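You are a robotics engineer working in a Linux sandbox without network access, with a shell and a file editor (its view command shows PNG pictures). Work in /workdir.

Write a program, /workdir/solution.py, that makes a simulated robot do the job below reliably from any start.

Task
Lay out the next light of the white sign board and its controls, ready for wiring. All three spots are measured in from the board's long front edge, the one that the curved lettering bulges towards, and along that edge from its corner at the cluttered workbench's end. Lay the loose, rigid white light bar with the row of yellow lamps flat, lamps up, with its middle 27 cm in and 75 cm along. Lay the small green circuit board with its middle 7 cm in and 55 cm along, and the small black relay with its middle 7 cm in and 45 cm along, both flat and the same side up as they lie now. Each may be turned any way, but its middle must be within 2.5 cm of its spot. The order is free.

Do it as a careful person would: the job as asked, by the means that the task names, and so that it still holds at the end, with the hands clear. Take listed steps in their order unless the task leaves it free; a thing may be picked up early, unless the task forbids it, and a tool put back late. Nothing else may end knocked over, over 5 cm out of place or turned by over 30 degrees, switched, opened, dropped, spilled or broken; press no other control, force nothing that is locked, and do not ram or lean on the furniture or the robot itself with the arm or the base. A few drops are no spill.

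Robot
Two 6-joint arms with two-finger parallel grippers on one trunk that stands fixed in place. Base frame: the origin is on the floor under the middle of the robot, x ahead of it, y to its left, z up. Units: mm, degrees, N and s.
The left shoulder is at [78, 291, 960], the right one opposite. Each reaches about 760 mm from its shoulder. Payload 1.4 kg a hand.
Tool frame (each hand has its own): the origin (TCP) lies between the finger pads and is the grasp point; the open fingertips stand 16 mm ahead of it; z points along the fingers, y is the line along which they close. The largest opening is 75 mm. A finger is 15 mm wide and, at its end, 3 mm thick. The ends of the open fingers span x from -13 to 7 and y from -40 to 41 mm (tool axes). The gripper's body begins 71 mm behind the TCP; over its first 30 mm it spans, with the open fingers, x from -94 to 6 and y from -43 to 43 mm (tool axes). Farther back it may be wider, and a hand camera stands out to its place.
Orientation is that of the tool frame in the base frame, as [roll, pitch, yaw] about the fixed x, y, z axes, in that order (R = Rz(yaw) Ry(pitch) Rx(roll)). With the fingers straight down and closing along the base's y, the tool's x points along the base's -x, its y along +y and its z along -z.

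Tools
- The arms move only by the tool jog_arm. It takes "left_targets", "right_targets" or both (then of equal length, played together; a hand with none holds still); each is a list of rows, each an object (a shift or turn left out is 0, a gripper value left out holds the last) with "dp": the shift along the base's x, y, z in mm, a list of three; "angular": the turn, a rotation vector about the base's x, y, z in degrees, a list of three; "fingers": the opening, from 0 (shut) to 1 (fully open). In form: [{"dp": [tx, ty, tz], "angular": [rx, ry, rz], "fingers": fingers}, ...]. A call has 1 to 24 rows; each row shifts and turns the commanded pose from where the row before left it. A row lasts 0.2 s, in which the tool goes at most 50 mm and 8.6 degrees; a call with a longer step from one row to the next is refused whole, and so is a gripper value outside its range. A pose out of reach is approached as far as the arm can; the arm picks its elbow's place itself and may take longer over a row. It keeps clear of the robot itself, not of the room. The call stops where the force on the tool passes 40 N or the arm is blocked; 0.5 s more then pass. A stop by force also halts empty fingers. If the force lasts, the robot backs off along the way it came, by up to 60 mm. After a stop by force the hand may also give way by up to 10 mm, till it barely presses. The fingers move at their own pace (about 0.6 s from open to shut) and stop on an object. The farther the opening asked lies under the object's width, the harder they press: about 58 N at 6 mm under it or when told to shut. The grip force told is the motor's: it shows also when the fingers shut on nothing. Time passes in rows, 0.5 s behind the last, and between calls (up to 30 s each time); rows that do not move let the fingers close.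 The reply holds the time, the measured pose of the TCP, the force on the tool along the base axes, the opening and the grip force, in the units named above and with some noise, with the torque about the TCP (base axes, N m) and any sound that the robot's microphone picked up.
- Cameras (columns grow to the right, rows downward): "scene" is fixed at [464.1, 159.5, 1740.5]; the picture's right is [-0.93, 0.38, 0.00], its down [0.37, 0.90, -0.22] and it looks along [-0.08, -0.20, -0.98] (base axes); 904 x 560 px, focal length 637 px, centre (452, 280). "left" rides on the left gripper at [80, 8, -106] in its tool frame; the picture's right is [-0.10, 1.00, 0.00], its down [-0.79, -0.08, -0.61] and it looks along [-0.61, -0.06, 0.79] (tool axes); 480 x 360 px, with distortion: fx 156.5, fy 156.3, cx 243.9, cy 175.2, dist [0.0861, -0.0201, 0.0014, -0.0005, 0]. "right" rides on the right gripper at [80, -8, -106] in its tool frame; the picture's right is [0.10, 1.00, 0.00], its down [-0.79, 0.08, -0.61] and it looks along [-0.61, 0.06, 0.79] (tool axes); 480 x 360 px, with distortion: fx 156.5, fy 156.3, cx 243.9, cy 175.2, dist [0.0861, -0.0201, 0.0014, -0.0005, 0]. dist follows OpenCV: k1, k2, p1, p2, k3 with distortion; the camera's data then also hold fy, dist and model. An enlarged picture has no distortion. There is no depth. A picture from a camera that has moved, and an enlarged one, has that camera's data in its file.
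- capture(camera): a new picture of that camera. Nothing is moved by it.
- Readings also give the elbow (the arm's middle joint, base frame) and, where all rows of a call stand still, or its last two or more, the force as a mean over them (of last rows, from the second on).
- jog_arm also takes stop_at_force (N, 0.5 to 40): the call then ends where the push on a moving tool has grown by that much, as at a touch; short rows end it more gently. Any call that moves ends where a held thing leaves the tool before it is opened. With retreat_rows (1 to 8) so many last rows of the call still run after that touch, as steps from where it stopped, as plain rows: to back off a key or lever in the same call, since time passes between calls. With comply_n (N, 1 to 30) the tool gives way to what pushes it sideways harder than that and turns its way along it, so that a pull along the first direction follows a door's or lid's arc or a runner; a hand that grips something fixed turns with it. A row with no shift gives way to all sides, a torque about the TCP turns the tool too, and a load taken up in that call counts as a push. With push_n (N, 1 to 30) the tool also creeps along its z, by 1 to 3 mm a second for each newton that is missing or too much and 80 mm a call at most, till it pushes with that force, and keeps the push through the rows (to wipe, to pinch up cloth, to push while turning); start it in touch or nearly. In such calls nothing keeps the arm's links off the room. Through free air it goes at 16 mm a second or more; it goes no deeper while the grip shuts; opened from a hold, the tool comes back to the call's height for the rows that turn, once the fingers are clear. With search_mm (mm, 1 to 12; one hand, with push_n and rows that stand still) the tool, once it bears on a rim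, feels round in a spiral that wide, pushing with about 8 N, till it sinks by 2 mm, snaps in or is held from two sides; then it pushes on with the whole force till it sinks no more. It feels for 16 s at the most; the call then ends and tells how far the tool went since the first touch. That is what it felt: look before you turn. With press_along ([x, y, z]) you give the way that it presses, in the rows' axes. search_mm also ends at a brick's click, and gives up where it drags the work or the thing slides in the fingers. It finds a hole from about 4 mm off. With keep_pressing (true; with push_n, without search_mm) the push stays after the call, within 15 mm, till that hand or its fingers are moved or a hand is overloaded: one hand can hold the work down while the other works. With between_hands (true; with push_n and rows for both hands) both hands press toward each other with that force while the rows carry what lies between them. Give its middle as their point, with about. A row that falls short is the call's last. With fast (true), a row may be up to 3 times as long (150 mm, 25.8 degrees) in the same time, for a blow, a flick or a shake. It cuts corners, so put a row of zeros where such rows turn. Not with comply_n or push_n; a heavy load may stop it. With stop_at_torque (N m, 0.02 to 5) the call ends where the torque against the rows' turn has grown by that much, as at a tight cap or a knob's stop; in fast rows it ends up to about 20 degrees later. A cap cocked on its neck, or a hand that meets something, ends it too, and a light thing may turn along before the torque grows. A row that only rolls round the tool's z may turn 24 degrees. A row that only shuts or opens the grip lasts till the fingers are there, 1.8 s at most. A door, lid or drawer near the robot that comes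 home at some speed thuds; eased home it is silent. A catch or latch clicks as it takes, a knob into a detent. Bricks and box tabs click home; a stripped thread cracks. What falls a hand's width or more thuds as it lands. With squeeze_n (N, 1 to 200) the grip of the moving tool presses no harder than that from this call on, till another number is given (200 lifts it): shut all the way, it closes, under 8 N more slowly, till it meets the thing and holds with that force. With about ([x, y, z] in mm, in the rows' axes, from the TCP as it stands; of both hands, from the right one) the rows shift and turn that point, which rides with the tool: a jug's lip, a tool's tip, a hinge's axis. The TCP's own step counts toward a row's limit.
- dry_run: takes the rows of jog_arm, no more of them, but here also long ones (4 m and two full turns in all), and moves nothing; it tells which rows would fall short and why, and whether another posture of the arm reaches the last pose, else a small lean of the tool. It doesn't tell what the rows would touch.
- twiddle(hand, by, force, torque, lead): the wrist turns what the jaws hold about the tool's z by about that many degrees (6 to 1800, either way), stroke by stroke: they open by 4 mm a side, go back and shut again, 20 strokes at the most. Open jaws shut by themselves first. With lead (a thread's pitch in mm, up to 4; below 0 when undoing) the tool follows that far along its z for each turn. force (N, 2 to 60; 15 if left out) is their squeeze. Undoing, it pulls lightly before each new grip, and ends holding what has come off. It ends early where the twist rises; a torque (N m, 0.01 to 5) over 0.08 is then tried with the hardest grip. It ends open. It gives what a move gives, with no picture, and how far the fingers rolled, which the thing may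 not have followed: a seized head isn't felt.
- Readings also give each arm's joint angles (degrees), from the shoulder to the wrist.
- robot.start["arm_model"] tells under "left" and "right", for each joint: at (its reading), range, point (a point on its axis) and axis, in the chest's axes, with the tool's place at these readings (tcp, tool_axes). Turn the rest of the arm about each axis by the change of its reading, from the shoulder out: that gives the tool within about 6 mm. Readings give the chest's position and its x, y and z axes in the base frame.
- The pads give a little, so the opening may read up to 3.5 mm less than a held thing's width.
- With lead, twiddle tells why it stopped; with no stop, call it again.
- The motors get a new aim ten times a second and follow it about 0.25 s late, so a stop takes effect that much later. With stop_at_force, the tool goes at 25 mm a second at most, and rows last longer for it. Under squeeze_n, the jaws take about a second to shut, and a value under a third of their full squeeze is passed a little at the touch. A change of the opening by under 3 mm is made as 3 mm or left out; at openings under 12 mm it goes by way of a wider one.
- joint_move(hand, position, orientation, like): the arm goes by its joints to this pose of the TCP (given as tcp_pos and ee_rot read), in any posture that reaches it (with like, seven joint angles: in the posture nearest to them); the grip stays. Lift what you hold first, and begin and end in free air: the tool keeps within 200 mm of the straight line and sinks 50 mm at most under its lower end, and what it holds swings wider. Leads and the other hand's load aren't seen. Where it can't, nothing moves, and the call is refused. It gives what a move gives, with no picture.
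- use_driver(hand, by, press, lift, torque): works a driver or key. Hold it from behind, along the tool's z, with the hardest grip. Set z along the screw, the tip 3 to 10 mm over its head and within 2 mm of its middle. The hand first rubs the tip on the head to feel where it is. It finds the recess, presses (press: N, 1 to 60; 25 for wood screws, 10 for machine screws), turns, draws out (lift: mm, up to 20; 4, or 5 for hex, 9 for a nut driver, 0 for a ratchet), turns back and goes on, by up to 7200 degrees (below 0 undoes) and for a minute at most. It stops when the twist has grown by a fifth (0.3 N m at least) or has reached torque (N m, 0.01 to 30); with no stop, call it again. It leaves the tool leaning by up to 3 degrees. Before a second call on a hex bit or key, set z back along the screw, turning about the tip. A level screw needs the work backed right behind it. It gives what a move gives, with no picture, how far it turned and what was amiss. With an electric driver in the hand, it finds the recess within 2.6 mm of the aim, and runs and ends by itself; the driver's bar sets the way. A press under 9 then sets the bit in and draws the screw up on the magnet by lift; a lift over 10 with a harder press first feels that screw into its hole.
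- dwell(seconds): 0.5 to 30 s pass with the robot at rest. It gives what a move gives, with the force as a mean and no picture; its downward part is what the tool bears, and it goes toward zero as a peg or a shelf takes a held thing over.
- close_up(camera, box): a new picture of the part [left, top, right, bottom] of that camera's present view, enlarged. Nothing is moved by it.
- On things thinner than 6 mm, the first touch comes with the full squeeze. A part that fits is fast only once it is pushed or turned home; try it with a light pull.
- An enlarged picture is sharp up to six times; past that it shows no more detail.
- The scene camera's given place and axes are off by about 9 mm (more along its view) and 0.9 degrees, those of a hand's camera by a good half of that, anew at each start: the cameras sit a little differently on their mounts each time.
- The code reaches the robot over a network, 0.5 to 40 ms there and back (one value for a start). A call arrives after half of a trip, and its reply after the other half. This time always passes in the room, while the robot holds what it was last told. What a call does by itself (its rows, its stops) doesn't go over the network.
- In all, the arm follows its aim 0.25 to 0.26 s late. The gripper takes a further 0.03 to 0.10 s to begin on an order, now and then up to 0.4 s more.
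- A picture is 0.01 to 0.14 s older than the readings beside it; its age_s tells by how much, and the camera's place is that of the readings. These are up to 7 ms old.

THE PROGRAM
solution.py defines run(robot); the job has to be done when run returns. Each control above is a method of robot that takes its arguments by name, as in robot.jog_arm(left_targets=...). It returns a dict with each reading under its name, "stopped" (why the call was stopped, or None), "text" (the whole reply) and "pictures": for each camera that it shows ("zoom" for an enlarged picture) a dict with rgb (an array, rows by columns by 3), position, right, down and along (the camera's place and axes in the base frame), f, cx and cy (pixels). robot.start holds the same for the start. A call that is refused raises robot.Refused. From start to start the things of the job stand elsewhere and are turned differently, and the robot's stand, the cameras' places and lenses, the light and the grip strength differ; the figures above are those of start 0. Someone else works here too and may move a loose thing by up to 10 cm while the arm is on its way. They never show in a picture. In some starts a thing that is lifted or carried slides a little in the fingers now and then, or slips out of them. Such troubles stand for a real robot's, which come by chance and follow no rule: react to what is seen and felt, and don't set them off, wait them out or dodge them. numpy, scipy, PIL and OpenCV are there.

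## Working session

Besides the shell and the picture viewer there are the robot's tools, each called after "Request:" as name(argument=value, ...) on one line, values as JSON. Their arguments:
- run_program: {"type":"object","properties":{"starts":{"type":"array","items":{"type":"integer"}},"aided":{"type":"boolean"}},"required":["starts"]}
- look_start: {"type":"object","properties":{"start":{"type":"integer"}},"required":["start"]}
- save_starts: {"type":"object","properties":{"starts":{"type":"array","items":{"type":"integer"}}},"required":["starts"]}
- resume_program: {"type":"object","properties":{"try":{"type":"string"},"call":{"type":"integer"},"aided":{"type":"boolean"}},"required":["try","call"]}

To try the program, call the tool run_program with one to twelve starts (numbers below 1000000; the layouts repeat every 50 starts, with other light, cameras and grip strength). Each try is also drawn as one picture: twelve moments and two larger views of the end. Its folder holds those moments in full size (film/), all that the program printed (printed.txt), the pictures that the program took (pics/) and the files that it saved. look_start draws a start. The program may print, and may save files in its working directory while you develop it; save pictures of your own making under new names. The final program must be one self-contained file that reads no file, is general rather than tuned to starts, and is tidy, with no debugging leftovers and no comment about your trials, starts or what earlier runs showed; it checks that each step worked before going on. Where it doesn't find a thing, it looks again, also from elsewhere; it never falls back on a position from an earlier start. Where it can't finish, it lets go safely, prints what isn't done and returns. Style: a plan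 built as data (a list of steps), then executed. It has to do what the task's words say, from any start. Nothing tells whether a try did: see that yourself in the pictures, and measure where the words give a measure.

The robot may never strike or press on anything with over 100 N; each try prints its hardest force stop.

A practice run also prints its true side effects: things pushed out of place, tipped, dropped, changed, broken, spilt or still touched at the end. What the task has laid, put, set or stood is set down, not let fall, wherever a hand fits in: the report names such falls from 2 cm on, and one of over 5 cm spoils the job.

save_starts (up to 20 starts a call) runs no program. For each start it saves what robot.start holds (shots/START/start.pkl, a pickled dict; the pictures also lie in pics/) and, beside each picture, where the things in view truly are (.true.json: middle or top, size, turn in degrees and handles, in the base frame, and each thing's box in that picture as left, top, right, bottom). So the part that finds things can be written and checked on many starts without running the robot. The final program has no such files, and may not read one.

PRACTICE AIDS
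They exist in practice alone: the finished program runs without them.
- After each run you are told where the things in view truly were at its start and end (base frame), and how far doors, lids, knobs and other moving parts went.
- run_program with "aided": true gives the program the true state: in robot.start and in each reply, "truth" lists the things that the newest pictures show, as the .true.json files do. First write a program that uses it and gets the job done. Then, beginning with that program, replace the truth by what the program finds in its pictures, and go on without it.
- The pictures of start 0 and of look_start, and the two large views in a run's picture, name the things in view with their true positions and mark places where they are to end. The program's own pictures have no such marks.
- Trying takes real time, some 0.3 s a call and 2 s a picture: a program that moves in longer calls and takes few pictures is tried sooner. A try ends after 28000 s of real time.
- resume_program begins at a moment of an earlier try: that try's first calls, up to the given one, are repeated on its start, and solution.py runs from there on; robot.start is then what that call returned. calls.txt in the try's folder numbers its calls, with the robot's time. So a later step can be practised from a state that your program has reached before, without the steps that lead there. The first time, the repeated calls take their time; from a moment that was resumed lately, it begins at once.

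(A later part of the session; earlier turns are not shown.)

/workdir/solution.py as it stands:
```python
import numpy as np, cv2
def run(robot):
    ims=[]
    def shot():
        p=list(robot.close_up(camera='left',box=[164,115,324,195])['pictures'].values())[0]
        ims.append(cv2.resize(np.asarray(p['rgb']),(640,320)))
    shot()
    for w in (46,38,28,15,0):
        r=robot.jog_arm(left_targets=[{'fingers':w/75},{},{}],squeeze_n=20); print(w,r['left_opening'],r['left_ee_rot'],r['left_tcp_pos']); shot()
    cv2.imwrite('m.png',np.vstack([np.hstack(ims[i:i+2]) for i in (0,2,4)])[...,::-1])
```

View /workdir/runs/010_start18/m.png

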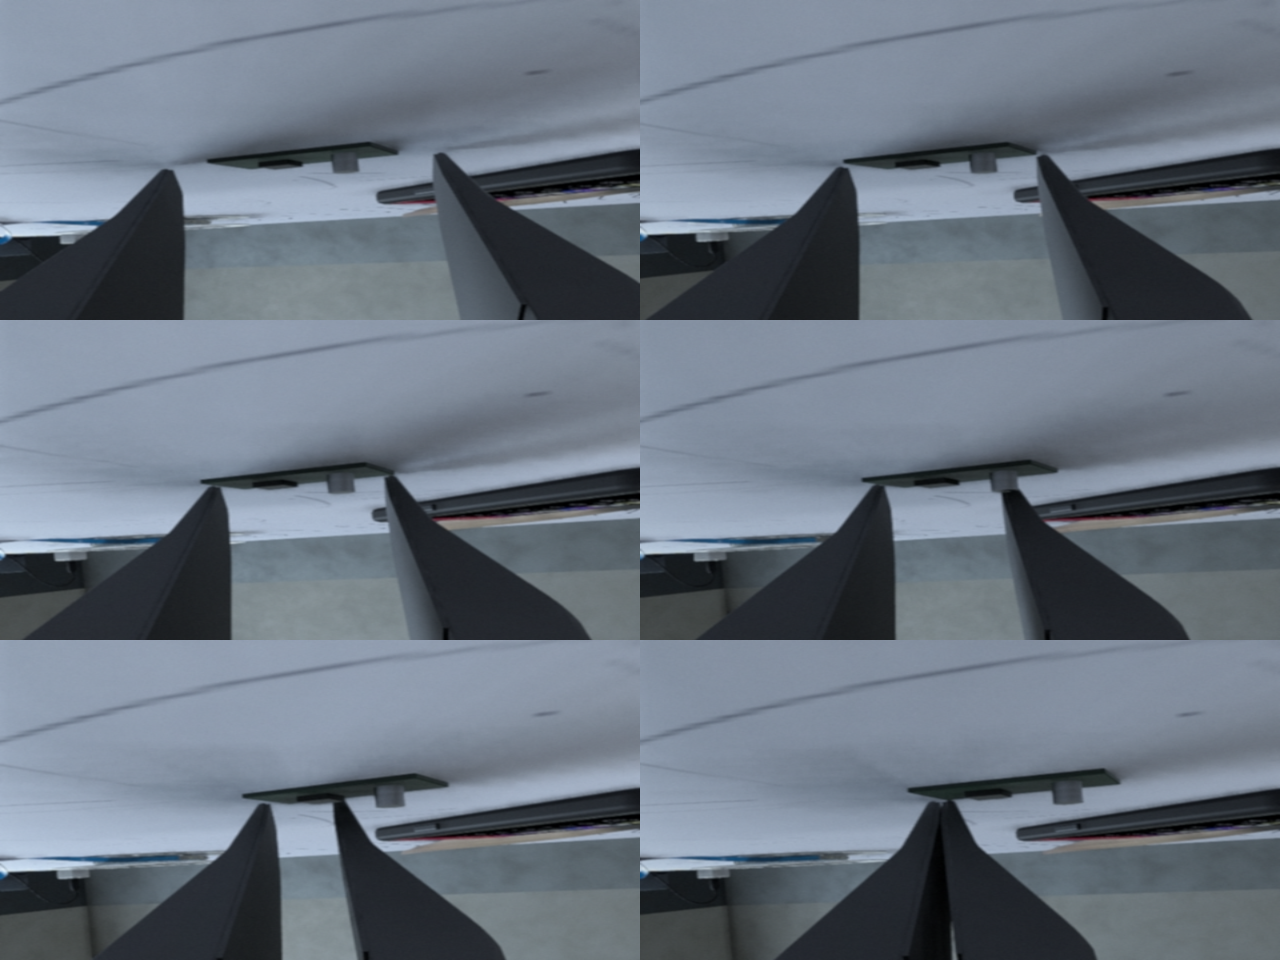

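```bash
cd /workdir && ls && cat build.sh && wc -l src/*.py && cat src/d_arm.py
```

```text
__pycache__
build.sh
debug_tail.py
dev.py
final.py
kin.py
mont.py
my
pics
probe2.py
probe_lib.py
rect.py
rp.py
runs
shots
sol_dbg.py
solution.py
src
src_v1
start0
summ.py
t1.py
t2.py
t3.py
t4.py
t5.py
t6.py
t_bar.py
t_det.py
t_hov.py
t_ik.py
t_m.py
t_plan.py
t_reg.py
t_sur.py
tr.sh
truemap.py
#!/bin/bash
cd /workdir; cat src/{a_vision,b_things,c_board,d_arm,e_plan,f_job}.py > final.py
if [ "$1" = final ]; then cp final.py solution.py; else cat final.py ${2:-/dev/null} debug_tail.py > solution.py; fi
python3 -m pyflakes final.py 2>/dev/null; python3 -m py_compile solution.py
  260 src/a_vision.py
  203 src/b_things.py
  120 src/c_board.py
  171 src/d_arm.py
  166 src/e_plan.py
  316 src/f_job.py
 1236 total


TIP = np.array([7.0, 0.0, 16.0])  # the fingers' lowest corner when they lean, in tool axes
FULL_OPENING = 75.0
FINGER_END = 3.0
UP = np.array([0.0, 0.0, 1.0])


class Trouble(Exception):
    """A step did not work as planned."""


def tool_axes(yaw, lean, roll=0.0):
    """Fingers down, leaning towards the yaw; without roll they close along a level line."""
    return turn([0, 0, yaw]) @ turn([0, -lean, 0]) @ np.diag([-1.0, 1, -1]) @ turn([0, 0, roll])


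class Kinematics:
    """The arm's joint model, for telling which poses it reaches."""

    def __init__(self, start, side):
        model = start["arm_model"][side]
        origin, chest = np.array(start["chest position"]), np.array(start["chest axes"]).T
        real = [i for i, axis in enumerate(model["axis"]) if any(axis)]
        self.rest, self.limits = np.array(model["at"])[real], np.array(model["range"])[real]
        self.points = np.array(model["point"])[real] @ chest.T + origin
        self.axes = np.array(model["axis"])[real] @ chest.T
        self.axes /= np.linalg.norm(self.axes, axis=1, keepdims=True)
        self.tool = Rotation.from_matrix(chest @ np.array(model["tool_axes"]).T).as_matrix()
        self.tip = chest @ model["tcp"] + origin + self.tool @ TIP
        self.wrist_in_tool = self.tool.T @ (self.points[3] - self.tip)
        self.base = self.points[0, :2]
        self.length = np.linalg.norm(np.diff(self.points[1:4], axis=0), axis=1).sum()

    def forward(self, angles):
        rotation, shift, points, axes = np.eye(3), np.zeros(3), [], []
        for point, axis, change in zip(self.points, self.axes, angles - self.rest):
            points.append(rotation @ point + shift)
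            axes.append(rotation @ axis)
            rotation = rotation @ turn(axis * change)
            shift = points[-1] - rotation @ point
        return rotation @ self.tip + shift, rotation @ self.tool, np.array(points), np.array(axes)

    def reaches(self, tip, tool, spare=0.0):
        """Whether the pose lies inside the joint limits, with `spare` mm of stretch left."""
        angles = self.rest.copy()
        for _ in range(30):
            at, facing, points, axes = self.forward(angles)
            error = np.r_[tip - at, 200 * cv2.Rodrigues(tool @ facing.T)[0].ravel()]
            if np.linalg.norm(error) < 0.5:
                inside = (angles > self.limits[:, 0] + 3).all() and (angles < self.limits[:, 1] - 3).all()
                return inside and np.linalg.norm(points[3] - points[1]) < self.length - 3 - spare
            jac = np.vstack([np.cross(axes, at - points).T, 200 * axes.T])
            step = np.degrees(np.linalg.solve(jac.T @ jac + 30 * np.eye(6), jac.T @ error))
            angles = np.clip(angles + step / max(1, np.abs(step).max() / 25), *self.limits.T)
        return False


class Arm:
    """One arm, steered by its fingertips, with the errors of its readings taken out."""

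    def __init__(self, robot, side):
        self.robot, self.side, self.reading = robot, side, robot.start
        self.kinematics = Kinematics(robot.start, side)
        self.base = self.kinematics.base
        self.shift, self.skew = np.zeros(3), np.eye(3)
        camera = View(robot.start["pictures"][side])
        tip, tool = self.pose()
        self.tool_in_camera = camera.axes.T @ tool
        self.read_tip_in_camera = self.tip_in_camera = camera.axes.T @ (tip - camera.place)
        self.holding = False

    @property
    def opening(self):
        return self.reading[self.side + "_opening"]

    def pose(self):
        tool = Rotation.from_euler("xyz", self.reading[self.side + "_ee_rot"], degrees=True).as_matrix()
        return self.reading[self.side + "_tcp_pos"] + tool @ TIP + self.shift, self.skew @ tool

    def correct(self, read, true):
        """Learn the readings' errors from a view as it was read and as it truly was."""
        self.skew = true.axes @ read.axes.T
        self.shift = (true.place + true.axes @ self.tip_in_camera
                      - read.place - read.axes @ self.read_tip_in_camera)

    def reaches(self, tip, tool, spare=0.0):
        return self.kinematics.reaches(tip - self.shift, self.skew.T @ tool, spare)

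    def jog(self, rows, **options):
        self.reading = self.robot.jog_arm(**{self.side + "_targets": rows}, **options)
        return self.reading["stopped"]

    def move(self, rows, **options):
        stopped = self.jog(rows, **options)
        if stopped:
            raise Trouble(f"the {self.side} arm {stopped}")

    def set_opening(self, width, **options):
        self.jog([{"fingers": float(np.clip(width / FULL_OPENING, 0, 1))}] + [{}] * 2, **options)

    def path(self, tip, tool, pace, swing):
        """Rows from here to the pose: straight, or swinging round the arm's base."""
        here, facing = self.pose()
        first, last = here[:2] - self.base, tip[:2] - self.base
        sweep = wrap(bearing(last) - bearing(first)) if swing else 0.0
        back = turn([0, 0, -sweep])
        pivot = at_height(self.base, 0)
        goal, twist = pivot + back @ (tip - pivot), rotvec(back @ tool @ facing.T)
        length = np.linalg.norm(goal - here) + np.radians(abs(sweep)) * np.linalg.norm([first, last], axis=1).max()
        count = int(max(length / pace, (np.linalg.norm(twist) + abs(sweep)) / 7)) + 1
        places, tools = [], []
        for part in np.linspace(0, 1, count + 1):
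            round_base = turn([0, 0, sweep * part])
            tools.append(self.skew.T @ round_base @ turn(twist * part) @ facing)
            places.append(round_base @ (here + (goal - here) * part - pivot) - tools[-1] @ TIP)
        return [{"dp": (places[i + 1] - places[i]).tolist(), "angular": rotvec(tools[i + 1] @ tools[i].T).tolist()}
                for i in range(count)]

    def glide(self, tip, tool, pace=35.0, swing=False, per_call=24):
        """Go to the pose, measuring afresh after each call."""
        for _ in range(12):
            rows = self.path(np.asarray(tip, float), tool, pace, swing)
            self.move(rows[:per_call])
            if len(rows) <= per_call:
                return
        raise Trouble(f"the {self.side} arm does not get to its place")

    def settle(self, tip, tool, within=3.0, degrees=1.0):
        """Work off what the soft joints leave between the pose and its target."""
        for _ in range(4):
            here, facing = self.pose()
            off, twist = tip - here, rotvec(tool @ facing.T)
            if np.linalg.norm(off) < within and np.linalg.norm(twist) < degrees:
                return
            self.glide(here + 0.8 * off, turn(0.8 * twist) @ facing, pace=15)

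    def touch_down(self, floor):
        """Lower the fingertips in small steps until they no longer follow; gives their height."""
        heights = [self.pose()[0][2] - floor]
        while len(heights) < 13 and heights[-1] > -12:
            self.move([{"dp": [0, 0, -4]}])
            heights.append(self.pose()[0][2] - floor)
            if self.holding and heights[-1] < 4 and heights[-2] - heights[-1] < 1.2:
                return heights[-1]
            if len(heights) > (2 if heights[-1] < 4 else 4) and heights[-3] - heights[-1] < 1.6:
                return heights[-1]
        raise Trouble(f"the {self.side} hand does not feel the board")

    def find_fingertips(self, views):
        """Measure where the fingertips lie before the camera, from views with the same opening."""
        span, across = self.opening + FINGER_END, self.tool_in_camera[:, 1]
        camera, rays = views[0], []
        for side in (-0.5, 0.5):
            guess = camera.project(camera.place + camera.axes @ (self.read_tip_in_camera + side * span * across))
            patches = [cv2.getRectSubPix(view.rgb.astype(np.float32).mean(2), (51, 51), tuple(guess)) for view in views]
            patch = cv2.resize(np.max([p / np.percentile(p, 85) for p in patches if np.percentile(p, 85) > 60]
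                                      or [np.zeros_like(patches[0])], 0), (204, 204), interpolation=cv2.INTER_CUBIC)
            dark = (patch < (1 + np.percentile(patch[160:], 10)) / 2).astype(np.uint8)
            labels = cv2.connectedComponents(cv2.morphologyEx(dark, cv2.MORPH_OPEN, disc(7)))[1]
            rows, columns = np.nonzero(labels == np.bincount(labels[-1], minlength=2)[1:].argmax() + 1)
            if len(rows) < 600 or rows.min() < 20:
                return False
            apex = np.array([columns[rows < rows.min() + 8].mean(), rows.min()])
            rays.append(camera.rays(guess + (apex - 101.5) / 4))
        depths = np.linalg.lstsq(np.stack([-rays[0], rays[1]], -1), span * across, rcond=None)[0]
        found = (rays[0] * depths[0] + rays[1] * depths[1]) / 2
        if np.linalg.norm(found - self.read_tip_in_camera) > 20:
            return False
        self.tip_in_camera = found
        return True
```

```bash
cd /workdir && cat src/e_plan.py
```

```text
PINCH_LEANS = range(10, 50, 3)  # not far past the last one, the hand's camera would meet the board
DRAG_LEANS = range(50, 75, 3)
LOOK_HEIGHT = 80
CARRY_HEIGHT = 27
FINGER_ROOM = 20  # how much wider than a thing the fingers open
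TERMINALS = 12  # room for the relay's terminals, on whichever long side they are


class Stance(namedtuple("Stance", "arm xy yaw lean roll", defaults=[0])):
    """Where and how a hand meets the board: with both fingertips, or rolled over and open with one."""

    @property
    def tool(self):
        return tool_axes(self.yaw, self.lean, self.roll)

    def tip(self, z, height=0):
        """The fingertips at a height over the level z; higher up they keep nearer to the arm's base."""
        inwards = -heading(bearing(self.xy - self.arm.base))
        lower_finger = abs(np.sign(self.roll)) * np.array([-9, -40 * np.sign(self.roll), 0])
        return at_height(self.xy + inwards * 0.55 * max(0, height - 30), z + height) - self.tool @ lower_finger

    def reachable(self, z, spare=0):
        model = self.arm.kinematics
        wrist = self.tip(z) + self.tool @ model.wrist_in_tool
        return (np.linalg.norm(wrist - model.points[1]) < model.length + 45
                and all(self.arm.reaches(self.tip(z, height), self.tool, spare) for height in (30, 0, LOOK_HEIGHT)))

    def footprint(self, opening):
        """Points that the fingers sweep, and that the camera covers where it hangs low."""
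        ahead, across = heading(self.yaw), heading(self.yaw + 90)
        points = [self.xy + a * ahead + b * across for a in (-6, 4, 12)
                  for b in np.linspace(-1, 1, 7) * (opening / 2 + 5)]
        camera = self.tool @ self.arm.tool_in_camera.T @ -self.arm.read_tip_in_camera
        if camera[2] < 38:
            points += [self.xy + camera[:2] + 14 * heading(angle) for angle in range(0, 360, 60)]
        return np.array(points)


def least_lean(arm, xy, yaw, z, leans=PINCH_LEANS, roll=0):
    """The most upright stance that reaches, or None; a greater lean reaches farther."""
    if abs(wrap(yaw - bearing(xy - arm.base))) > 112:
        return None
    stances = (Stance(arm, xy, yaw, lean, roll) for lean in leans)
    return next((stance for stance in stances if stance.reachable(z, 4)), None)


def covered(thing, pose):
    """Points spread over the place that a thing takes up."""
    length, width = thing.size[:2]
    return np.array([pose.xy + a * heading(pose.yaw) + b * heading(pose.yaw + 90)
                     for a in np.linspace(-length / 2, length / 2, length // 6 + 1) for b in (-width / 2, 0, width / 2)])


def unevenness(chart):
    """Masks of what lies in the way, and of what is only marked or slightly raised."""
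    solid = cv2.morphologyEx(((chart.light < 0.55) | (chart.warm > 0.15)).astype(np.uint8), cv2.MORPH_OPEN, disc(7))
    taken = (solid > 0) | (blur(chart.blue * (chart.light > 0.3), 1.2) > 0.22)
    return taken & chart.seen, (np.abs(chart.light - blur(chart.light, 3)) > 0.13) & chart.seen


def taken_in_all(views, z):
    """Mask of the places that look taken in every view that shows them."""
    seen = free = False
    for view in views:
        chart = Chart(view, z, *WORK_AREA)
        seen, free = seen | chart.seen, free | (chart.seen & ~unevenness(chart)[0])
    return seen & ~free


Grip = namedtuple("Grip", "cost yaw behind opening")
Carry = namedtuple("Carry", "cost thing pose pick place grip laid")
Drag = namedtuple("Drag", "cost thing pose pick laid")


def grips(thing, pose):
    """Ways to pinch a thing: the hand's yaw, and how far the fingertips stay behind its middle."""
    length, width = thing.size[:2]
    if thing is BAR:
        return [Grip(0.4 * behind, pose.yaw + half, behind, width + FINGER_ROOM)
                for half in (0, 180) for behind in (0, 25, 50, 75)]
    sides = ((0, width + TERMINALS, 12), (90, length + 4, 0)) if thing is RELAY else ((0, width, 0), (90, length, 8))
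    return [Grip(penalty + 0.8 * abs(askew), pose.yaw + quarter + half + askew, 0,
                 extent / np.cos(np.radians(askew)) + FINGER_ROOM)
            for quarter, extent, penalty in sides for half in (0, 180) for askew in (0, -10, 10, -20, 20)]


class Planner:
    """Weighs the ways of moving one thing among everything else that lies on the board."""

    def __init__(self, job, thing):
        self.arms, self.board, self.chart, self.tried = job.arms, job.board, job.chart, job.tried
        self.thing, self.pose = thing, job.poses[thing]
        chart, self.z = job.chart, job.board.z
        others = (chart.xy - job.board.corner) @ job.board.inward > 6
        others &= ~chart.region(outline(self.pose, thing.size[0] + 12, thing.size[1] + 16))
        taken, rough = unevenness(chart)
        taken = (taken | (job.taken_beyond & ~chart.seen)) & others
        for other, pose in job.poses.items():
            if other is not thing:
                taken |= chart.region(outline(pose, other.size[0] + 4, other.size[1] + 4))
        self.free, self.smooth = (cv2.distanceTransform((~mask).astype(np.uint8), cv2.DIST_L2, 3) * chart.step
                                  for mask in (taken, rough & others))

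    def crowding(self, points, margin):
        """The cost of coming nearer than the margin to other things, and of uneven ground."""
        columns, rows = np.clip(self.chart.to_pixels(points), 0, np.array(self.free.shape[::-1]) - 1).T
        return (150 * max(0, 1 - self.free[rows, columns].min() / margin)
                + 15 * min(1, 4 * (self.smooth[rows, columns] < 4).mean()))

    def repetition(self, stance):
        return 35 * sum(old.arm is stance.arm and old.roll == stance.roll and abs(wrap(old.yaw - stance.yaw)) < 25
                        and np.linalg.norm(old.xy - stance.xy) < 12 for old in self.tried)

    def carries(self, arm, target):
        """Ways for the arm to pinch the thing and set it down at the target, leaning alike at both."""
        thing, pose, places = self.thing, self.pose, {}
        passing = 0.25 * self.crowding(np.linspace(pose.xy, target, 40), 30)
        for grip in grips(thing, pose):
            pick = least_lean(arm, pose.xy - grip.behind * heading(grip.yaw), grip.yaw, self.z)
            for swivel in range(-45, 46, 15) if pick else ():
                yaw = bearing(target - arm.base) + swivel
                if (swivel, grip.behind) not in places:
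                    places[swivel, grip.behind] = least_lean(arm, target - grip.behind * heading(yaw), yaw, self.z)
                place = places[swivel, grip.behind]
                if place is None:
                    continue
                lean = max(pick.lean, place.lean)
                both = pick._replace(lean=lean), place._replace(lean=lean)
                laid = Pose(target, pose.yaw + yaw - grip.yaw)
                crosswise = abs(wrap(laid.yaw - bearing(self.board.along), 180)) if thing is BAR else 0
                cost = (passing + grip.cost + lean + 0.8 * max(0, crosswise - 25) + self.repetition(pick)
                        + 0.05 * (abs(swivel) + abs(wrap(grip.yaw - bearing(pose.xy - arm.base))))
                        + sum(self.crowding(stance.footprint(grip.opening), 6) for stance in both)
                        + self.crowding(covered(thing, laid), 20))
                yield Carry(cost, thing, pose, *both, grip, laid)

    def carry(self, target):
        """The cheapest carry to the target, or None."""
        options = sorted((carry for arm in self.arms for carry in self.carries(arm, target)), key=lambda c: c.cost)
        return next((c for c in options if c.pick.reachable(self.z) and c.place.reachable(self.z)), None)

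    def set_aside(self, spots):
        """A carry to an empty place between the arms and away from all the spots, or None."""
        front = self.board.corner @ self.board.inward
        places = [np.array([front + inward, y]) for inward in (60, 150, 200) for y in range(-160, 161, 40)]
        places = [place for place in places if min(np.linalg.norm(place - spot) for spot in spots) > 70]
        return self.carry(min(places, key=lambda place: 0.05 * np.linalg.norm(place - self.pose.xy) + self.crowding(
            covered(self.thing, self.pose._replace(xy=place)), 45)))

    def drag(self):
        """The cheapest way to draw the thing nearer under one fingertip, or None."""
        options, xy = [], self.pose.xy
        for arm in self.arms:
            yaw, length = bearing(xy - arm.base), np.clip(np.linalg.norm(xy - arm.base) - 590, 60, 130)
            for roll in (90, -90):
                pick = least_lean(arm, xy, yaw, self.z, DRAG_LEANS, roll)
                for aside in (0, -20, 20, -40, 40) if pick else ():
                    way = -length * heading(yaw + aside)
                    if (xy + way - self.board.corner) @ self.board.inward < 50:
                        continue
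                    swept = np.vstack([covered(self.thing, self.pose) + part * way for part in (0.25, 0.5, 0.75, 1)])
                    cost = pick.lean + 0.2 * abs(aside) + self.repetition(pick) + self.crowding(swept, 12)
                    options.append(Drag(cost, self.thing, self.pose, pick, self.pose._replace(xy=xy + way)))
        return min(options, key=lambda drag: drag.cost, default=None)
```

```bash
cd /workdir && cat src/f_job.py
```

```text
TOLERANCE = 25  # the task's
CLOSE_ENOUGH = 9  # leaves the rest of the tolerance to the measuring
SQUEEZE = 20
ROUNDS = 16
DETOUR = 100  # the extra cost of moving a thing to another place than its spot
BAR_LATER = 50  # the extra cost that lets the small things go first

# Hand poses as (x, y, yaw, lean); the right hand's look at the corner, all at the lettering.
VIEWPOINTS = {"right": [(370, -450, -22, 15), (400, -320, 0, 14), (420, -110, 25, 20)],
              "left": [(410, 330, -10, 14), (430, 210, -18, 18), (430, 80, -28, 24)]}
MORE_VIEWPOINTS = {"right": [(310, -540, -42, 15), (450, -420, -20, 24), (330, -200, 20, 10)],
                   "left": [(330, 200, -20, 10), (470, 300, 0, 22), (380, 440, 15, 14)]}
PARKING = {"right": (230, -520, -35, 10), "left": (230, 520, 35, 10)}
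SEARCH_GRID = [np.array([x, y]) for x in (420, 640) for y in (-300, -100, 100, 300, 480)]

Step = namedtuple("Step", "action arguments")


def step(action, *arguments):
    return Step(action, arguments)


def execute(job, plan):
    for action, arguments in plan:
        action(job, *arguments)


class Job:
    """What is known of the board and the things, and the steps that plans are made of."""

    def __init__(self, robot):
        self.robot = robot
        self.arms = [Arm(robot, "left"), Arm(robot, "right")]
        self.travel_height = min(arm.pose()[0][2] for arm in self.arms)
        self.views = {arm: [] for arm in self.arms}
        self.scene_error = np.zeros(6)
        self.scene = self.chart = self.board = self.taken_beyond = None
        self.poses, self.expected = {}, {}
        self.tried, self.detours = [], []

    def picture(self, camera):
        return MarkedView(self.robot.capture(camera=camera)["pictures"][camera])

    def go_to(self, arm, viewpoint, rise=0):
        x, y, yaw, lean = viewpoint
        tip, tool = np.array([x, y, self.travel_height + rise]), tool_axes(yaw, lean)
        arm.glide(tip, tool, swing=True)
        arm.settle(tip, tool, 12, 4)

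    def park(self, arm):
        self.go_to(arm, PARKING[arm.side])

    def take_views(self, arm, viewpoints):
        arm.set_opening(50)
        for viewpoint in viewpoints[arm.side]:
            self.go_to(arm, viewpoint, 40)
            self.views[arm].append(self.picture(arm.side))
        self.park(arm)

    def measure_board(self):
        """Calibrate the cameras against each other, and find the front edge and its corner."""
        tips_seen = [arm.find_fingertips(self.views[arm]) for arm in self.arms]
        scene = self.picture("scene")
        read = [(arm, view) for arm in self.arms for view in self.views[arm]]
        fit = adjust_cameras(scene, [view for _, view in read], board_height(scene, read[-1][1]))
        if fit is None:
            raise Trouble("the lettering is not recognised")
        self.scene_error, fitted, z = fit
        for (arm, view), true in zip(read, fitted):
            if true:
                arm.correct(view, true)
        fitted = [view for view in fitted if view]
        self.taken_beyond = taken_in_all(fitted, z)
        self.board = find_board([scene.moved(self.scene_error)] + fitted, z)
        if self.board is None:
            raise Trouble("the board's corner is not found")
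        if not all(tips_seen):
            raise Trouble("the fingertips are not seen")

    def spot(self, thing):
        return self.board.corner + thing.inward * self.board.inward + thing.along * self.board.along

    def off_spot(self, thing):
        return np.linalg.norm(self.poses[thing].xy - self.spot(thing)) if thing in self.poses else np.inf

    def remember(self, move):
        self.tried.append(move.pick)
        if not np.allclose(move.laid.xy, self.spot(move.thing)):
            self.detours.append(move.thing)

    def note(self, chart, thing):
        pose = find(chart, thing)
        if pose and (pose.xy - self.board.corner) @ self.board.inward > -10:
            self.poses[thing] = self.expected[thing] = pose

    def look_from_above(self):
        self.scene = self.picture("scene").moved(self.scene_error)
        self.chart = Chart(self.scene, self.board.z, *WORK_AREA)
        self.poses = {}
        for thing in THINGS:
            self.note(self.chart, thing)

    def locate_hand(self, arm):
        """A hand picture placed by the board's marks, which also corrects the arm; or None."""
        read = self.picture(arm.side)
        true, matches, good = register(read, self.scene, self.board.z, SEARCH_SPREAD)
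        if good < max(15, 0.6 * len(matches.pixels)):
            return None
        arm.correct(read, true)
        return true

    def search(self, thing):
        """Look with the hands for a thing that the scene camera misses, where it is likeliest first."""
        likely = [self.expected[thing].xy] if thing in self.expected else []
        beyond = sorted(SEARCH_GRID, key=lambda xy: np.linalg.norm(xy - likely[0]) if likely
                        else self.scene.contains(self.scene.project(at_height(xy, self.board.z)), 40))
        out = None
        for xy in likely + beyond:
            if thing in self.poses:
                break
            arm = min(self.arms, key=lambda arm: np.linalg.norm(xy - arm.base))
            if out not in (None, arm):
                self.park(out)
            out, yaw = arm, bearing(xy - arm.base)
            radius = min(np.linalg.norm(xy - arm.base) - 50, 600)
            self.go_to(arm, (*(arm.base + radius * heading(yaw)), yaw, max(10, (radius - 370) / 5.5)))
            view = self.locate_hand(arm)
            if view:
                self.note(Chart(view, self.board.z, xy - 220, xy + 220), thing)
        if out:
            self.park(out)

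    def hover(self, stance, height):
        tip = stance.tip(self.board.z, height)
        stance.arm.glide(tip, stance.tool, swing=True)
        stance.arm.settle(tip, stance.tool, 5, 1.5)

    def open_fingers(self, arm, width):
        arm.set_opening(width)

    def check_aim(self, move):
        """Correct the arm by a picture, and make sure that the thing still lies as planned."""
        arm = move.pick.arm
        view = self.locate_hand(arm)
        if view is None:
            raise Trouble(f"the {arm.side} hand's camera loses the board's marks")
        if not lies_at(view, self.board.z, move.thing, move.pose):
            raise Trouble(f"the {move.thing.name} is not where it was")
        if not arm.reaches(move.pick.tip(self.board.z), move.pick.tool, -2):
            raise Trouble(f"the {move.thing.name} is farther than it seemed")

    def correct_arm(self, arm):
        self.locate_hand(arm)

    def descend(self, stance, level=0):
        """Bring the fingertips down at the stance, until they touch at about that level over the board."""
        arm, z = stance.arm, self.board.z + level
        arm.glide(stance.tip(z, 20), stance.tool, pace=12)
        arm.settle(stance.tip(z, 18), stance.tool, 3, 0.7)
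        arm.glide(stance.tip(z, 8), stance.tool, pace=6)
        arm.touch_down(stance.tip(z)[2])

    def pinch(self, carry):
        arm = carry.pick.arm
        if arm.pose()[0][2] > self.board.z + 7:
            raise Trouble(f"the {arm.side} hand stands on something")
        arm.jog([{"fingers": 0}] + [{}] * 3, squeeze_n=SQUEEZE)
        arm.holding = True
        self.check_hold(carry)

    def check_hold(self, carry):
        if not carry.thing.size[1] - 5 < carry.pick.arm.opening < carry.grip.opening - FINGER_ROOM + 4:
            raise Trouble(f"the {carry.thing.name} is not in the fingers")

    def bring_over(self, stance, **options):
        tip = stance.tip(self.board.z, CARRY_HEIGHT)
        stance.arm.glide(tip, stance.tool, **options)
        stance.arm.settle(tip, stance.tool, 6, 2)

    def lift(self, carry):
        self.bring_over(carry.pick, pace=8)
        self.check_hold(carry)

    def transport(self, carry):
        self.bring_over(carry.place, pace=20, swing=True, per_call=6)
        self.check_hold(carry)

    def release(self, carry):
        arm = carry.pick.arm
        arm.set_opening(carry.grip.opening)
        arm.holding = False
        self.expected[carry.thing] = carry.laid

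    def pull(self, drag):
        arm = drag.pick.arm
        tip, tool = arm.pose()
        rows = arm.path(tip + at_height(drag.laid.xy - drag.pose.xy, 0), tool, 5, False)
        arm.move(rows, push_n=1.5, press_along=[0, 0, -1])
        self.expected[drag.thing] = drag.laid

    def withdraw(self, arm):
        """Straight up from the board, then aside."""
        tip, tool = arm.pose()
        if self.board and tip[2] < self.board.z + LOOK_HEIGHT - 10:
            for height in (30, LOOK_HEIGHT):
                arm.glide(Stance(arm, tip[:2], 0, 0).tip(tip[2], height), tool, pace=15)
        self.park(arm)

    def set_down(self, arm):
        """Lower whatever may still be in the fingers onto the board."""
        if arm.holding and arm.opening > 3 and arm.pose()[0][2] > self.board.z + 4:
            tip, tool = arm.pose()
            arm.glide(at_height(tip[:2], self.board.z + 8), tool, pace=6)
            arm.touch_down(self.board.z)

    def let_go(self, arm):
        if arm.holding:
            arm.set_opening(arm.opening + FINGER_ROOM)
            arm.holding = False


def survey_plan(job, viewpoints):
    return ([step(Job.park, job.arms[0])]
            + [step(Job.take_views, arm, viewpoints) for arm in reversed(job.arms)]
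            + [step(Job.measure_board)])


def looking_plan():
    return [step(Job.look_from_above)] + [step(Job.search, thing) for thing in THINGS]


def approach_plan(move, opening):
    return [step(Job.open_fingers, move.pick.arm, opening),
            step(Job.hover, move.pick, LOOK_HEIGHT),
            step(Job.check_aim, move),
            step(Job.hover, move.pick, 40),
            step(Job.check_aim, move)]


def carry_plan(carry):
    arm = carry.pick.arm
    return approach_plan(carry, carry.grip.opening) + [
        step(Job.descend, carry.pick),
        step(Job.pinch, carry),
        step(Job.lift, carry),
        step(Job.transport, carry),
        step(Job.correct_arm, arm),
        step(Job.descend, carry.place),
        step(Job.check_hold, carry),
        step(Job.release, carry),
        step(Job.withdraw, arm)]


def drag_plan(drag):
    return approach_plan(drag, FULL_OPENING) + [
        step(Job.descend, drag.pick, max(drag.thing.size[2], 5)),
        step(Job.pull, drag),
        step(Job.withdraw, drag.pick.arm)]


def next_move(job):
    """The cheapest move that brings a thing to its spot, or within reach, or out of the way; else None."""
    waiting = [thing for thing in THINGS if CLOSE_ENOUGH < job.off_spot(thing) < np.inf]
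    options = []
    for thing in waiting:
        planner = Planner(job, thing)
        later = BAR_LATER if thing is BAR else 0
        direct = planner.carry(job.spot(thing))
        if direct:
            options.append((direct.cost + later, direct))
        if not direct or direct.cost > DETOUR:
            later += DETOUR * (job.detours.count(thing) + bool(direct))
            detours = planner.set_aside([job.spot(other) for other in THINGS]), planner.drag()
            options += [(move.cost + later, move) for move in detours if move]
    return min(options, key=lambda option: option[0], default=(0, None))[1]


def attempt(job, plan):
    """Execute a plan and tell whether it worked; if not, empty the hands and clear the board."""
    try:
        execute(job, plan)
        return True
    except (Trouble, job.robot.Refused) as trouble:
        print(f"Breaking off: {trouble}")
    for arm in job.arms:
        for action in (Job.set_down, Job.let_go, Job.withdraw):
            try:
                action(job, arm)
            except (Trouble, job.robot.Refused) as trouble:
                print(f"While clearing the board: {trouble}")
    return False


def run(robot):
    job = Job(robot)
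    if not attempt(job, survey_plan(job, VIEWPOINTS)):
        attempt(job, survey_plan(job, MORE_VIEWPOINTS))
    if job.board is None:
        print("Not done: the board could not be measured, so nothing was laid out.")
        return
    attempt(job, looking_plan())
    for _ in range(ROUNDS):
        move = next_move(job)
        if move is None:
            break
        job.remember(move)
        attempt(job, carry_plan(move) if isinstance(move, Carry) else drag_plan(move))
        attempt(job, looking_plan())
    for thing in THINGS:
        off = job.off_spot(thing)
        if thing not in job.poses:
            print(f"Not done: the {thing.name} is not found.")
        else:
            print(f"{'Done' if off <= TOLERANCE else 'Not done'}: the {thing.name} lies {off:.0f} mm from its spot.")
```

```bash
cd /workdir && cat src/a_vision.py
```

```text
import copy
from collections import namedtuple

import cv2
import numpy as np
from scipy.optimize import least_squares
from scipy.spatial.transform import Rotation


def turn(rotvec):
    """Rotation matrix of a rotation vector in degrees."""
    return cv2.Rodrigues(np.radians(np.asarray(rotvec, float)))[0]


def rotvec(matrix):
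    return Rotation.from_matrix(matrix).as_rotvec(degrees=True)


def blur(image, sigma):
    return cv2.GaussianBlur(image, (0, 0), sigma)


def disc(size):
    return cv2.getStructuringElement(cv2.MORPH_ELLIPSE, (size, size))


def at_height(xy, z):
    xy = np.asarray(xy, float)
    return np.concatenate([xy, np.full(xy.shape[:-1] + (1,), float(z))], -1)


def in_strips(function, grid):
    """A function of a large grid of points, worked out strip by strip to save memory."""
    return np.concatenate([function(strip).astype(np.float32) for strip in np.array_split(grid, 16)])


def sample(image, pixels):
    return cv2.remap(image, pixels, None, cv2.INTER_LINEAR)


class View:
    """A picture with its camera: maps between pixels and the base frame."""

    def __init__(self, picture):
        self.rgb = np.asarray(picture["rgb"])
        self.height, self.width = self.rgb.shape[:2]
        self.place = np.array(picture["position"], float)
        axes = np.array([picture["right"], picture["down"], picture["along"]], float).T
        self.axes = Rotation.from_matrix(axes).as_matrix()
        self.focal = np.array([picture["f"], picture.get("fy", picture["f"])], float)
        self.centre = np.array([picture["cx"], picture["cy"]], float) - 0.5
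        self.dist = np.array(picture.get("dist", np.zeros(5)), float)

    def moved(self, delta):
        """The same picture, its camera shifted by delta[:3] and turned by delta[3:]."""
        other = copy.copy(self)
        other.place = self.place + delta[:3]
        other.axes = turn(delta[3:]) @ self.axes
        return other

    def move_to(self, other):
        return np.r_[other.place - self.place, rotvec(other.axes @ self.axes.T)]

    def distort(self, xy):
        if not self.dist.any():
            return xy
        k1, k2, p1, p2, k3 = self.dist
        x, y = xy[..., 0], xy[..., 1]
        r2 = np.minimum(x * x + y * y, 4.0)
        gain = 1 + r2 * (k1 + r2 * (k2 + r2 * k3))
        return np.stack([x * gain + 2 * p1 * x * y + p2 * (r2 + 2 * x * x),
                         y * gain + 2 * p2 * x * y + p1 * (r2 + 2 * y * y)], -1)

    def project(self, points):
        local = (np.asarray(points, float) - self.place) @ self.axes
        xy = np.clip(local[..., :2] / np.maximum(local[..., 2:], 1e-3), -20, 20)
        return self.distort(xy) * self.focal + self.centre

    def rays(self, pixels):
        """Directions of pixels in the camera's own axes."""
        seen = (np.asarray(pixels, float) - self.centre) / self.focal
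        xy = seen
        for _ in range(6 if self.dist.any() else 0):
            xy = xy + seen - self.distort(xy)
        return at_height(xy, 1)

    def hit(self, rays, z):
        rays = rays @ self.axes.T
        return self.place + rays * (z - self.place[2]) / np.minimum(rays[..., 2:], -1e-3)

    def on_plane(self, pixels, z):
        return self.hit(self.rays(pixels), z)

    def contains(self, pixels, margin):
        return ((pixels >= margin) & (pixels < np.array([self.width, self.height]) - margin)).all(-1)


class MarkedView(View):
    """A view with the board's flat pen marks drawn out as local contrast."""

    rays_by_lens = {}

    def __init__(self, picture):
        super().__init__(picture)
        log = np.log(blur(self.rgb.astype(np.float32), 0.6) + 4)
        grey = log.mean(2)
        paper = cv2.morphologyEx(np.exp(blur(grey, 0.6)), cv2.MORPH_CLOSE, disc(7))
        level = cv2.threshold(paper.clip(0, 255).astype(np.uint8), 0, 255, cv2.THRESH_OTSU)[0]
        white = (paper > 0.6 * np.median(paper[paper >= level])).astype(np.float32)
        tint = blur(log[..., 2] - log[..., 0], 0.7)
        tint -= blur(tint * white, 25) / np.maximum(blur(white, 25), 1e-3)
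        white = cv2.erode(white, disc(7))
        raised = (np.abs(tint) > 0.17) & (white > 0)
        self.usable = white * (1 - cv2.dilate(raised.astype(np.uint8), disc(33 if not self.dist.any() else 9)))
        ink = blur(grey * white, 3.5) / np.maximum(blur(white, 3.5), 1e-3) - grey
        self.ink = np.tanh(ink / 0.15) * self.usable

    def fine_rays(self):
        """Rays through the picture at twice its resolution; the same for all pictures of one lens."""
        lens = (*self.focal, *self.centre, *self.dist)
        if lens not in self.rays_by_lens:
            u, v = ((np.arange(2 * size) + 0.5) / 2 - 0.5 for size in (self.width, self.height))
            self.rays_by_lens[lens] = in_strips(self.rays, np.stack(np.meshgrid(u, v), -1))
        return self.rays_by_lens[lens]


Matches = namedtuple("Matches", "pixels ref_pixels weights")


def warp_ink(view, ref, z):
    """The reference picture's marks as the view would show them, and where they are usable."""
    def in_reference(rays):
        points = view.hit(rays, z)
        steep = view.place[2] - z > 0.16 * np.linalg.norm(points - view.place, axis=-1, keepdims=True)
        return np.where(steep, ref.project(points), -9)

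    pixels = in_strips(in_reference, view.fine_rays())
    return [cv2.resize(sample(image, pixels), (view.width, view.height), interpolation=cv2.INTER_AREA)
            for image in (ref.ink, ref.usable)]


def patch_centres(ink, usable, half, count):
    """Well spread places with the strongest marks."""
    size = (2 * half + 1,) * 2
    gx, gy = np.gradient(ink)
    strength = cv2.blur(gx * gx + gy * gy, (half + 1,) * 2) * (cv2.blur(usable, size) > 0.6)
    strength[:half + 1] = strength[-half - 1:] = strength[:, :half + 1] = strength[:, -half - 1:] = 0
    if strength.max() <= 0:
        return np.zeros((0, 2), int)
    centres = []
    while len(centres) < count:
        v, u = np.unravel_index(strength.argmax(), strength.shape)
        if strength[v, u] < 2e-4:
            break
        centres.append((u, v))
        cv2.circle(strength, (int(u), int(v)), half, 0, -1)
    return np.array(centres, int).reshape(-1, 2)


def correlate(image, template, centres, half, reach):
    """For each centre, how well the template's patch fits the image at every shift."""
    padded = np.pad(image, half + reach)
    side = 2 * (half + reach) + 1
    scores = []
    for u, v in centres:
        patch = template[v - half:v + half + 1, u - half:u + half + 1]
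        window = padded[v:v + side, u:u + side]
        patch = patch - patch.mean()
        product = cv2.matchTemplate(window, patch, cv2.TM_CCORR)
        power = cv2.matchTemplate(window * window, np.ones_like(patch), cv2.TM_CCORR)
        scores.append(product / np.sqrt((np.maximum(power, 0) + 0.1) * ((patch ** 2).sum() + 1e-6)))
    return np.array(scores)


def pose_jacobian(view, points):
    base = view.project(points)
    return np.stack([(view.moved(0.1 * e).project(points) - base) / 0.1 for e in np.eye(6)], -1)


def align_roughly(view, ref, z, spread):
    """The camera move, likely under the spread, that lays the most patches on their marks."""
    half, reach = 15, 36
    warped, usable = warp_ink(view, ref, z)
    warped = blur(warped, 1.3)
    centres = patch_centres(warped, usable, half, 90)
    if len(centres) < 6:
        return view, 0.0
    scores = np.maximum(correlate(blur(view.ink, 1.3), warped, centres, half, reach), 0) ** 2
    side = 2 * reach + 1
    flat = scores.reshape(len(centres), -1)
    peaks = np.stack(np.unravel_index(flat.argmax(1), (side, side))[::-1], -1) - reach
    jac = pose_jacobian(view, view.on_plane(centres, z)) * spread
    rng = np.random.default_rng(0)
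    odds = flat.max(1) ** 2 + 1e-6
    picks = rng.choice(len(centres), (1500, 3), p=odds / odds.sum())
    a, b = jac[picks].reshape(-1, 6, 6), peaks[picks].reshape(-1, 6, 1)
    at = a.transpose(0, 2, 1)
    moves = np.linalg.solve(at @ a + 2 * np.eye(6), at @ b)[..., 0]
    cells = np.clip(np.rint(np.einsum("kij,nj->nki", jac, moves)).astype(int) + reach, 0, side - 1)
    total = scores[np.arange(len(centres)), cells[..., 1], cells[..., 0]].sum(1)
    total -= 0.1 * (moves ** 2).sum(1)
    return view.moved(moves[total.argmax()] * spread), total.max() / (len(centres) + 20)


def match_marks(view, ref, z, reach):
    """Pixels that show the same mark in both pictures, with weights across each mark."""
    half = 10
    warped, usable = warp_ink(view, ref, z)
    warped, seen = blur(warped * view.usable, 0.8), blur(view.ink * usable, 0.8)
    centres = patch_centres(warped, usable * view.usable, half, 140)
    gy, gx = np.gradient(warped)
    origins, pixels, weights = [], [], []
    for (u, v), score in zip(centres, correlate(seen, warped, centres, half, reach)):
        dv, du = np.array(np.unravel_index(score.argmax(), score.shape)) - reach
        if score.max() < 0.6 or max(abs(du), abs(dv)) == reach:
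            continue
        window = np.s_[v - half:v + half + 1, u - half:u + half + 1]
        grad = np.stack([gx[window].ravel(), gy[window].ravel()], -1)
        tensor = grad.T @ grad
        patch = warped[window].ravel()
        found = np.array([u + du, v + dv], float)
        for _ in range(2):
            there = cv2.getRectSubPix(seen, (2 * half + 1,) * 2, tuple(found)).ravel()
            there = (there - there.mean()) * patch.std() / (there.std() + 1e-6)
            found += np.linalg.solve(tensor + 0.03 * np.trace(tensor) * np.eye(2),
                                     grad.T @ (patch - patch.mean() - there))
        values, vectors = np.linalg.eigh(tensor)
        origins.append((u, v))
        pixels.append(found)
        weights.append(vectors.T * np.sqrt(np.maximum(values, 0) / values[1])[:, None] * score.max() ** 2)
    origins = np.array(origins, float).reshape(-1, 2)
    return Matches(np.array(pixels).reshape(-1, 2), ref.project(view.on_plane(origins, z)),
                   np.array(weights).reshape(-1, 2, 2))


def mismatch(view, ref, z, matches):
    """Weighted distances, in pixels, between the matched marks and their predictions."""
    off = view.project(ref.on_plane(matches.ref_pixels, z)) - matches.pixels
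    return np.einsum("kij,kj->ki", matches.weights, off)


def soften(off, scale=0.2):
    """Residuals whose squares grow only slowly for false matches."""
    square = (off ** 2).sum(1, keepdims=True) / scale ** 2 + 1e-9
    return (off / scale * np.sqrt(np.log1p(square) / square)).ravel()


def register(view, ref, z, spread):
    """Correct a view's camera by the marks that it shares with the reference."""
    delta = view.move_to(align_roughly(view, ref, z, spread)[0])
    for reach, scale in ((8, 1.5), (5, 0.6), (3, 0.3), (2, 0.2)):
        matches = match_marks(view.moved(delta), ref, z, reach)
        if len(matches.pixels) < 5:
            return view, matches, 0
        delta = least_squares(
            lambda d: np.r_[soften(mismatch(view.moved(d), ref, z, matches), scale), d / spread],
            delta, x_scale=spread).x
    fitted = view.moved(delta)
    good = int((np.linalg.norm(mismatch(fitted, ref, z, matches), axis=1) < 0.4).sum())
    return fitted, matches, good
```

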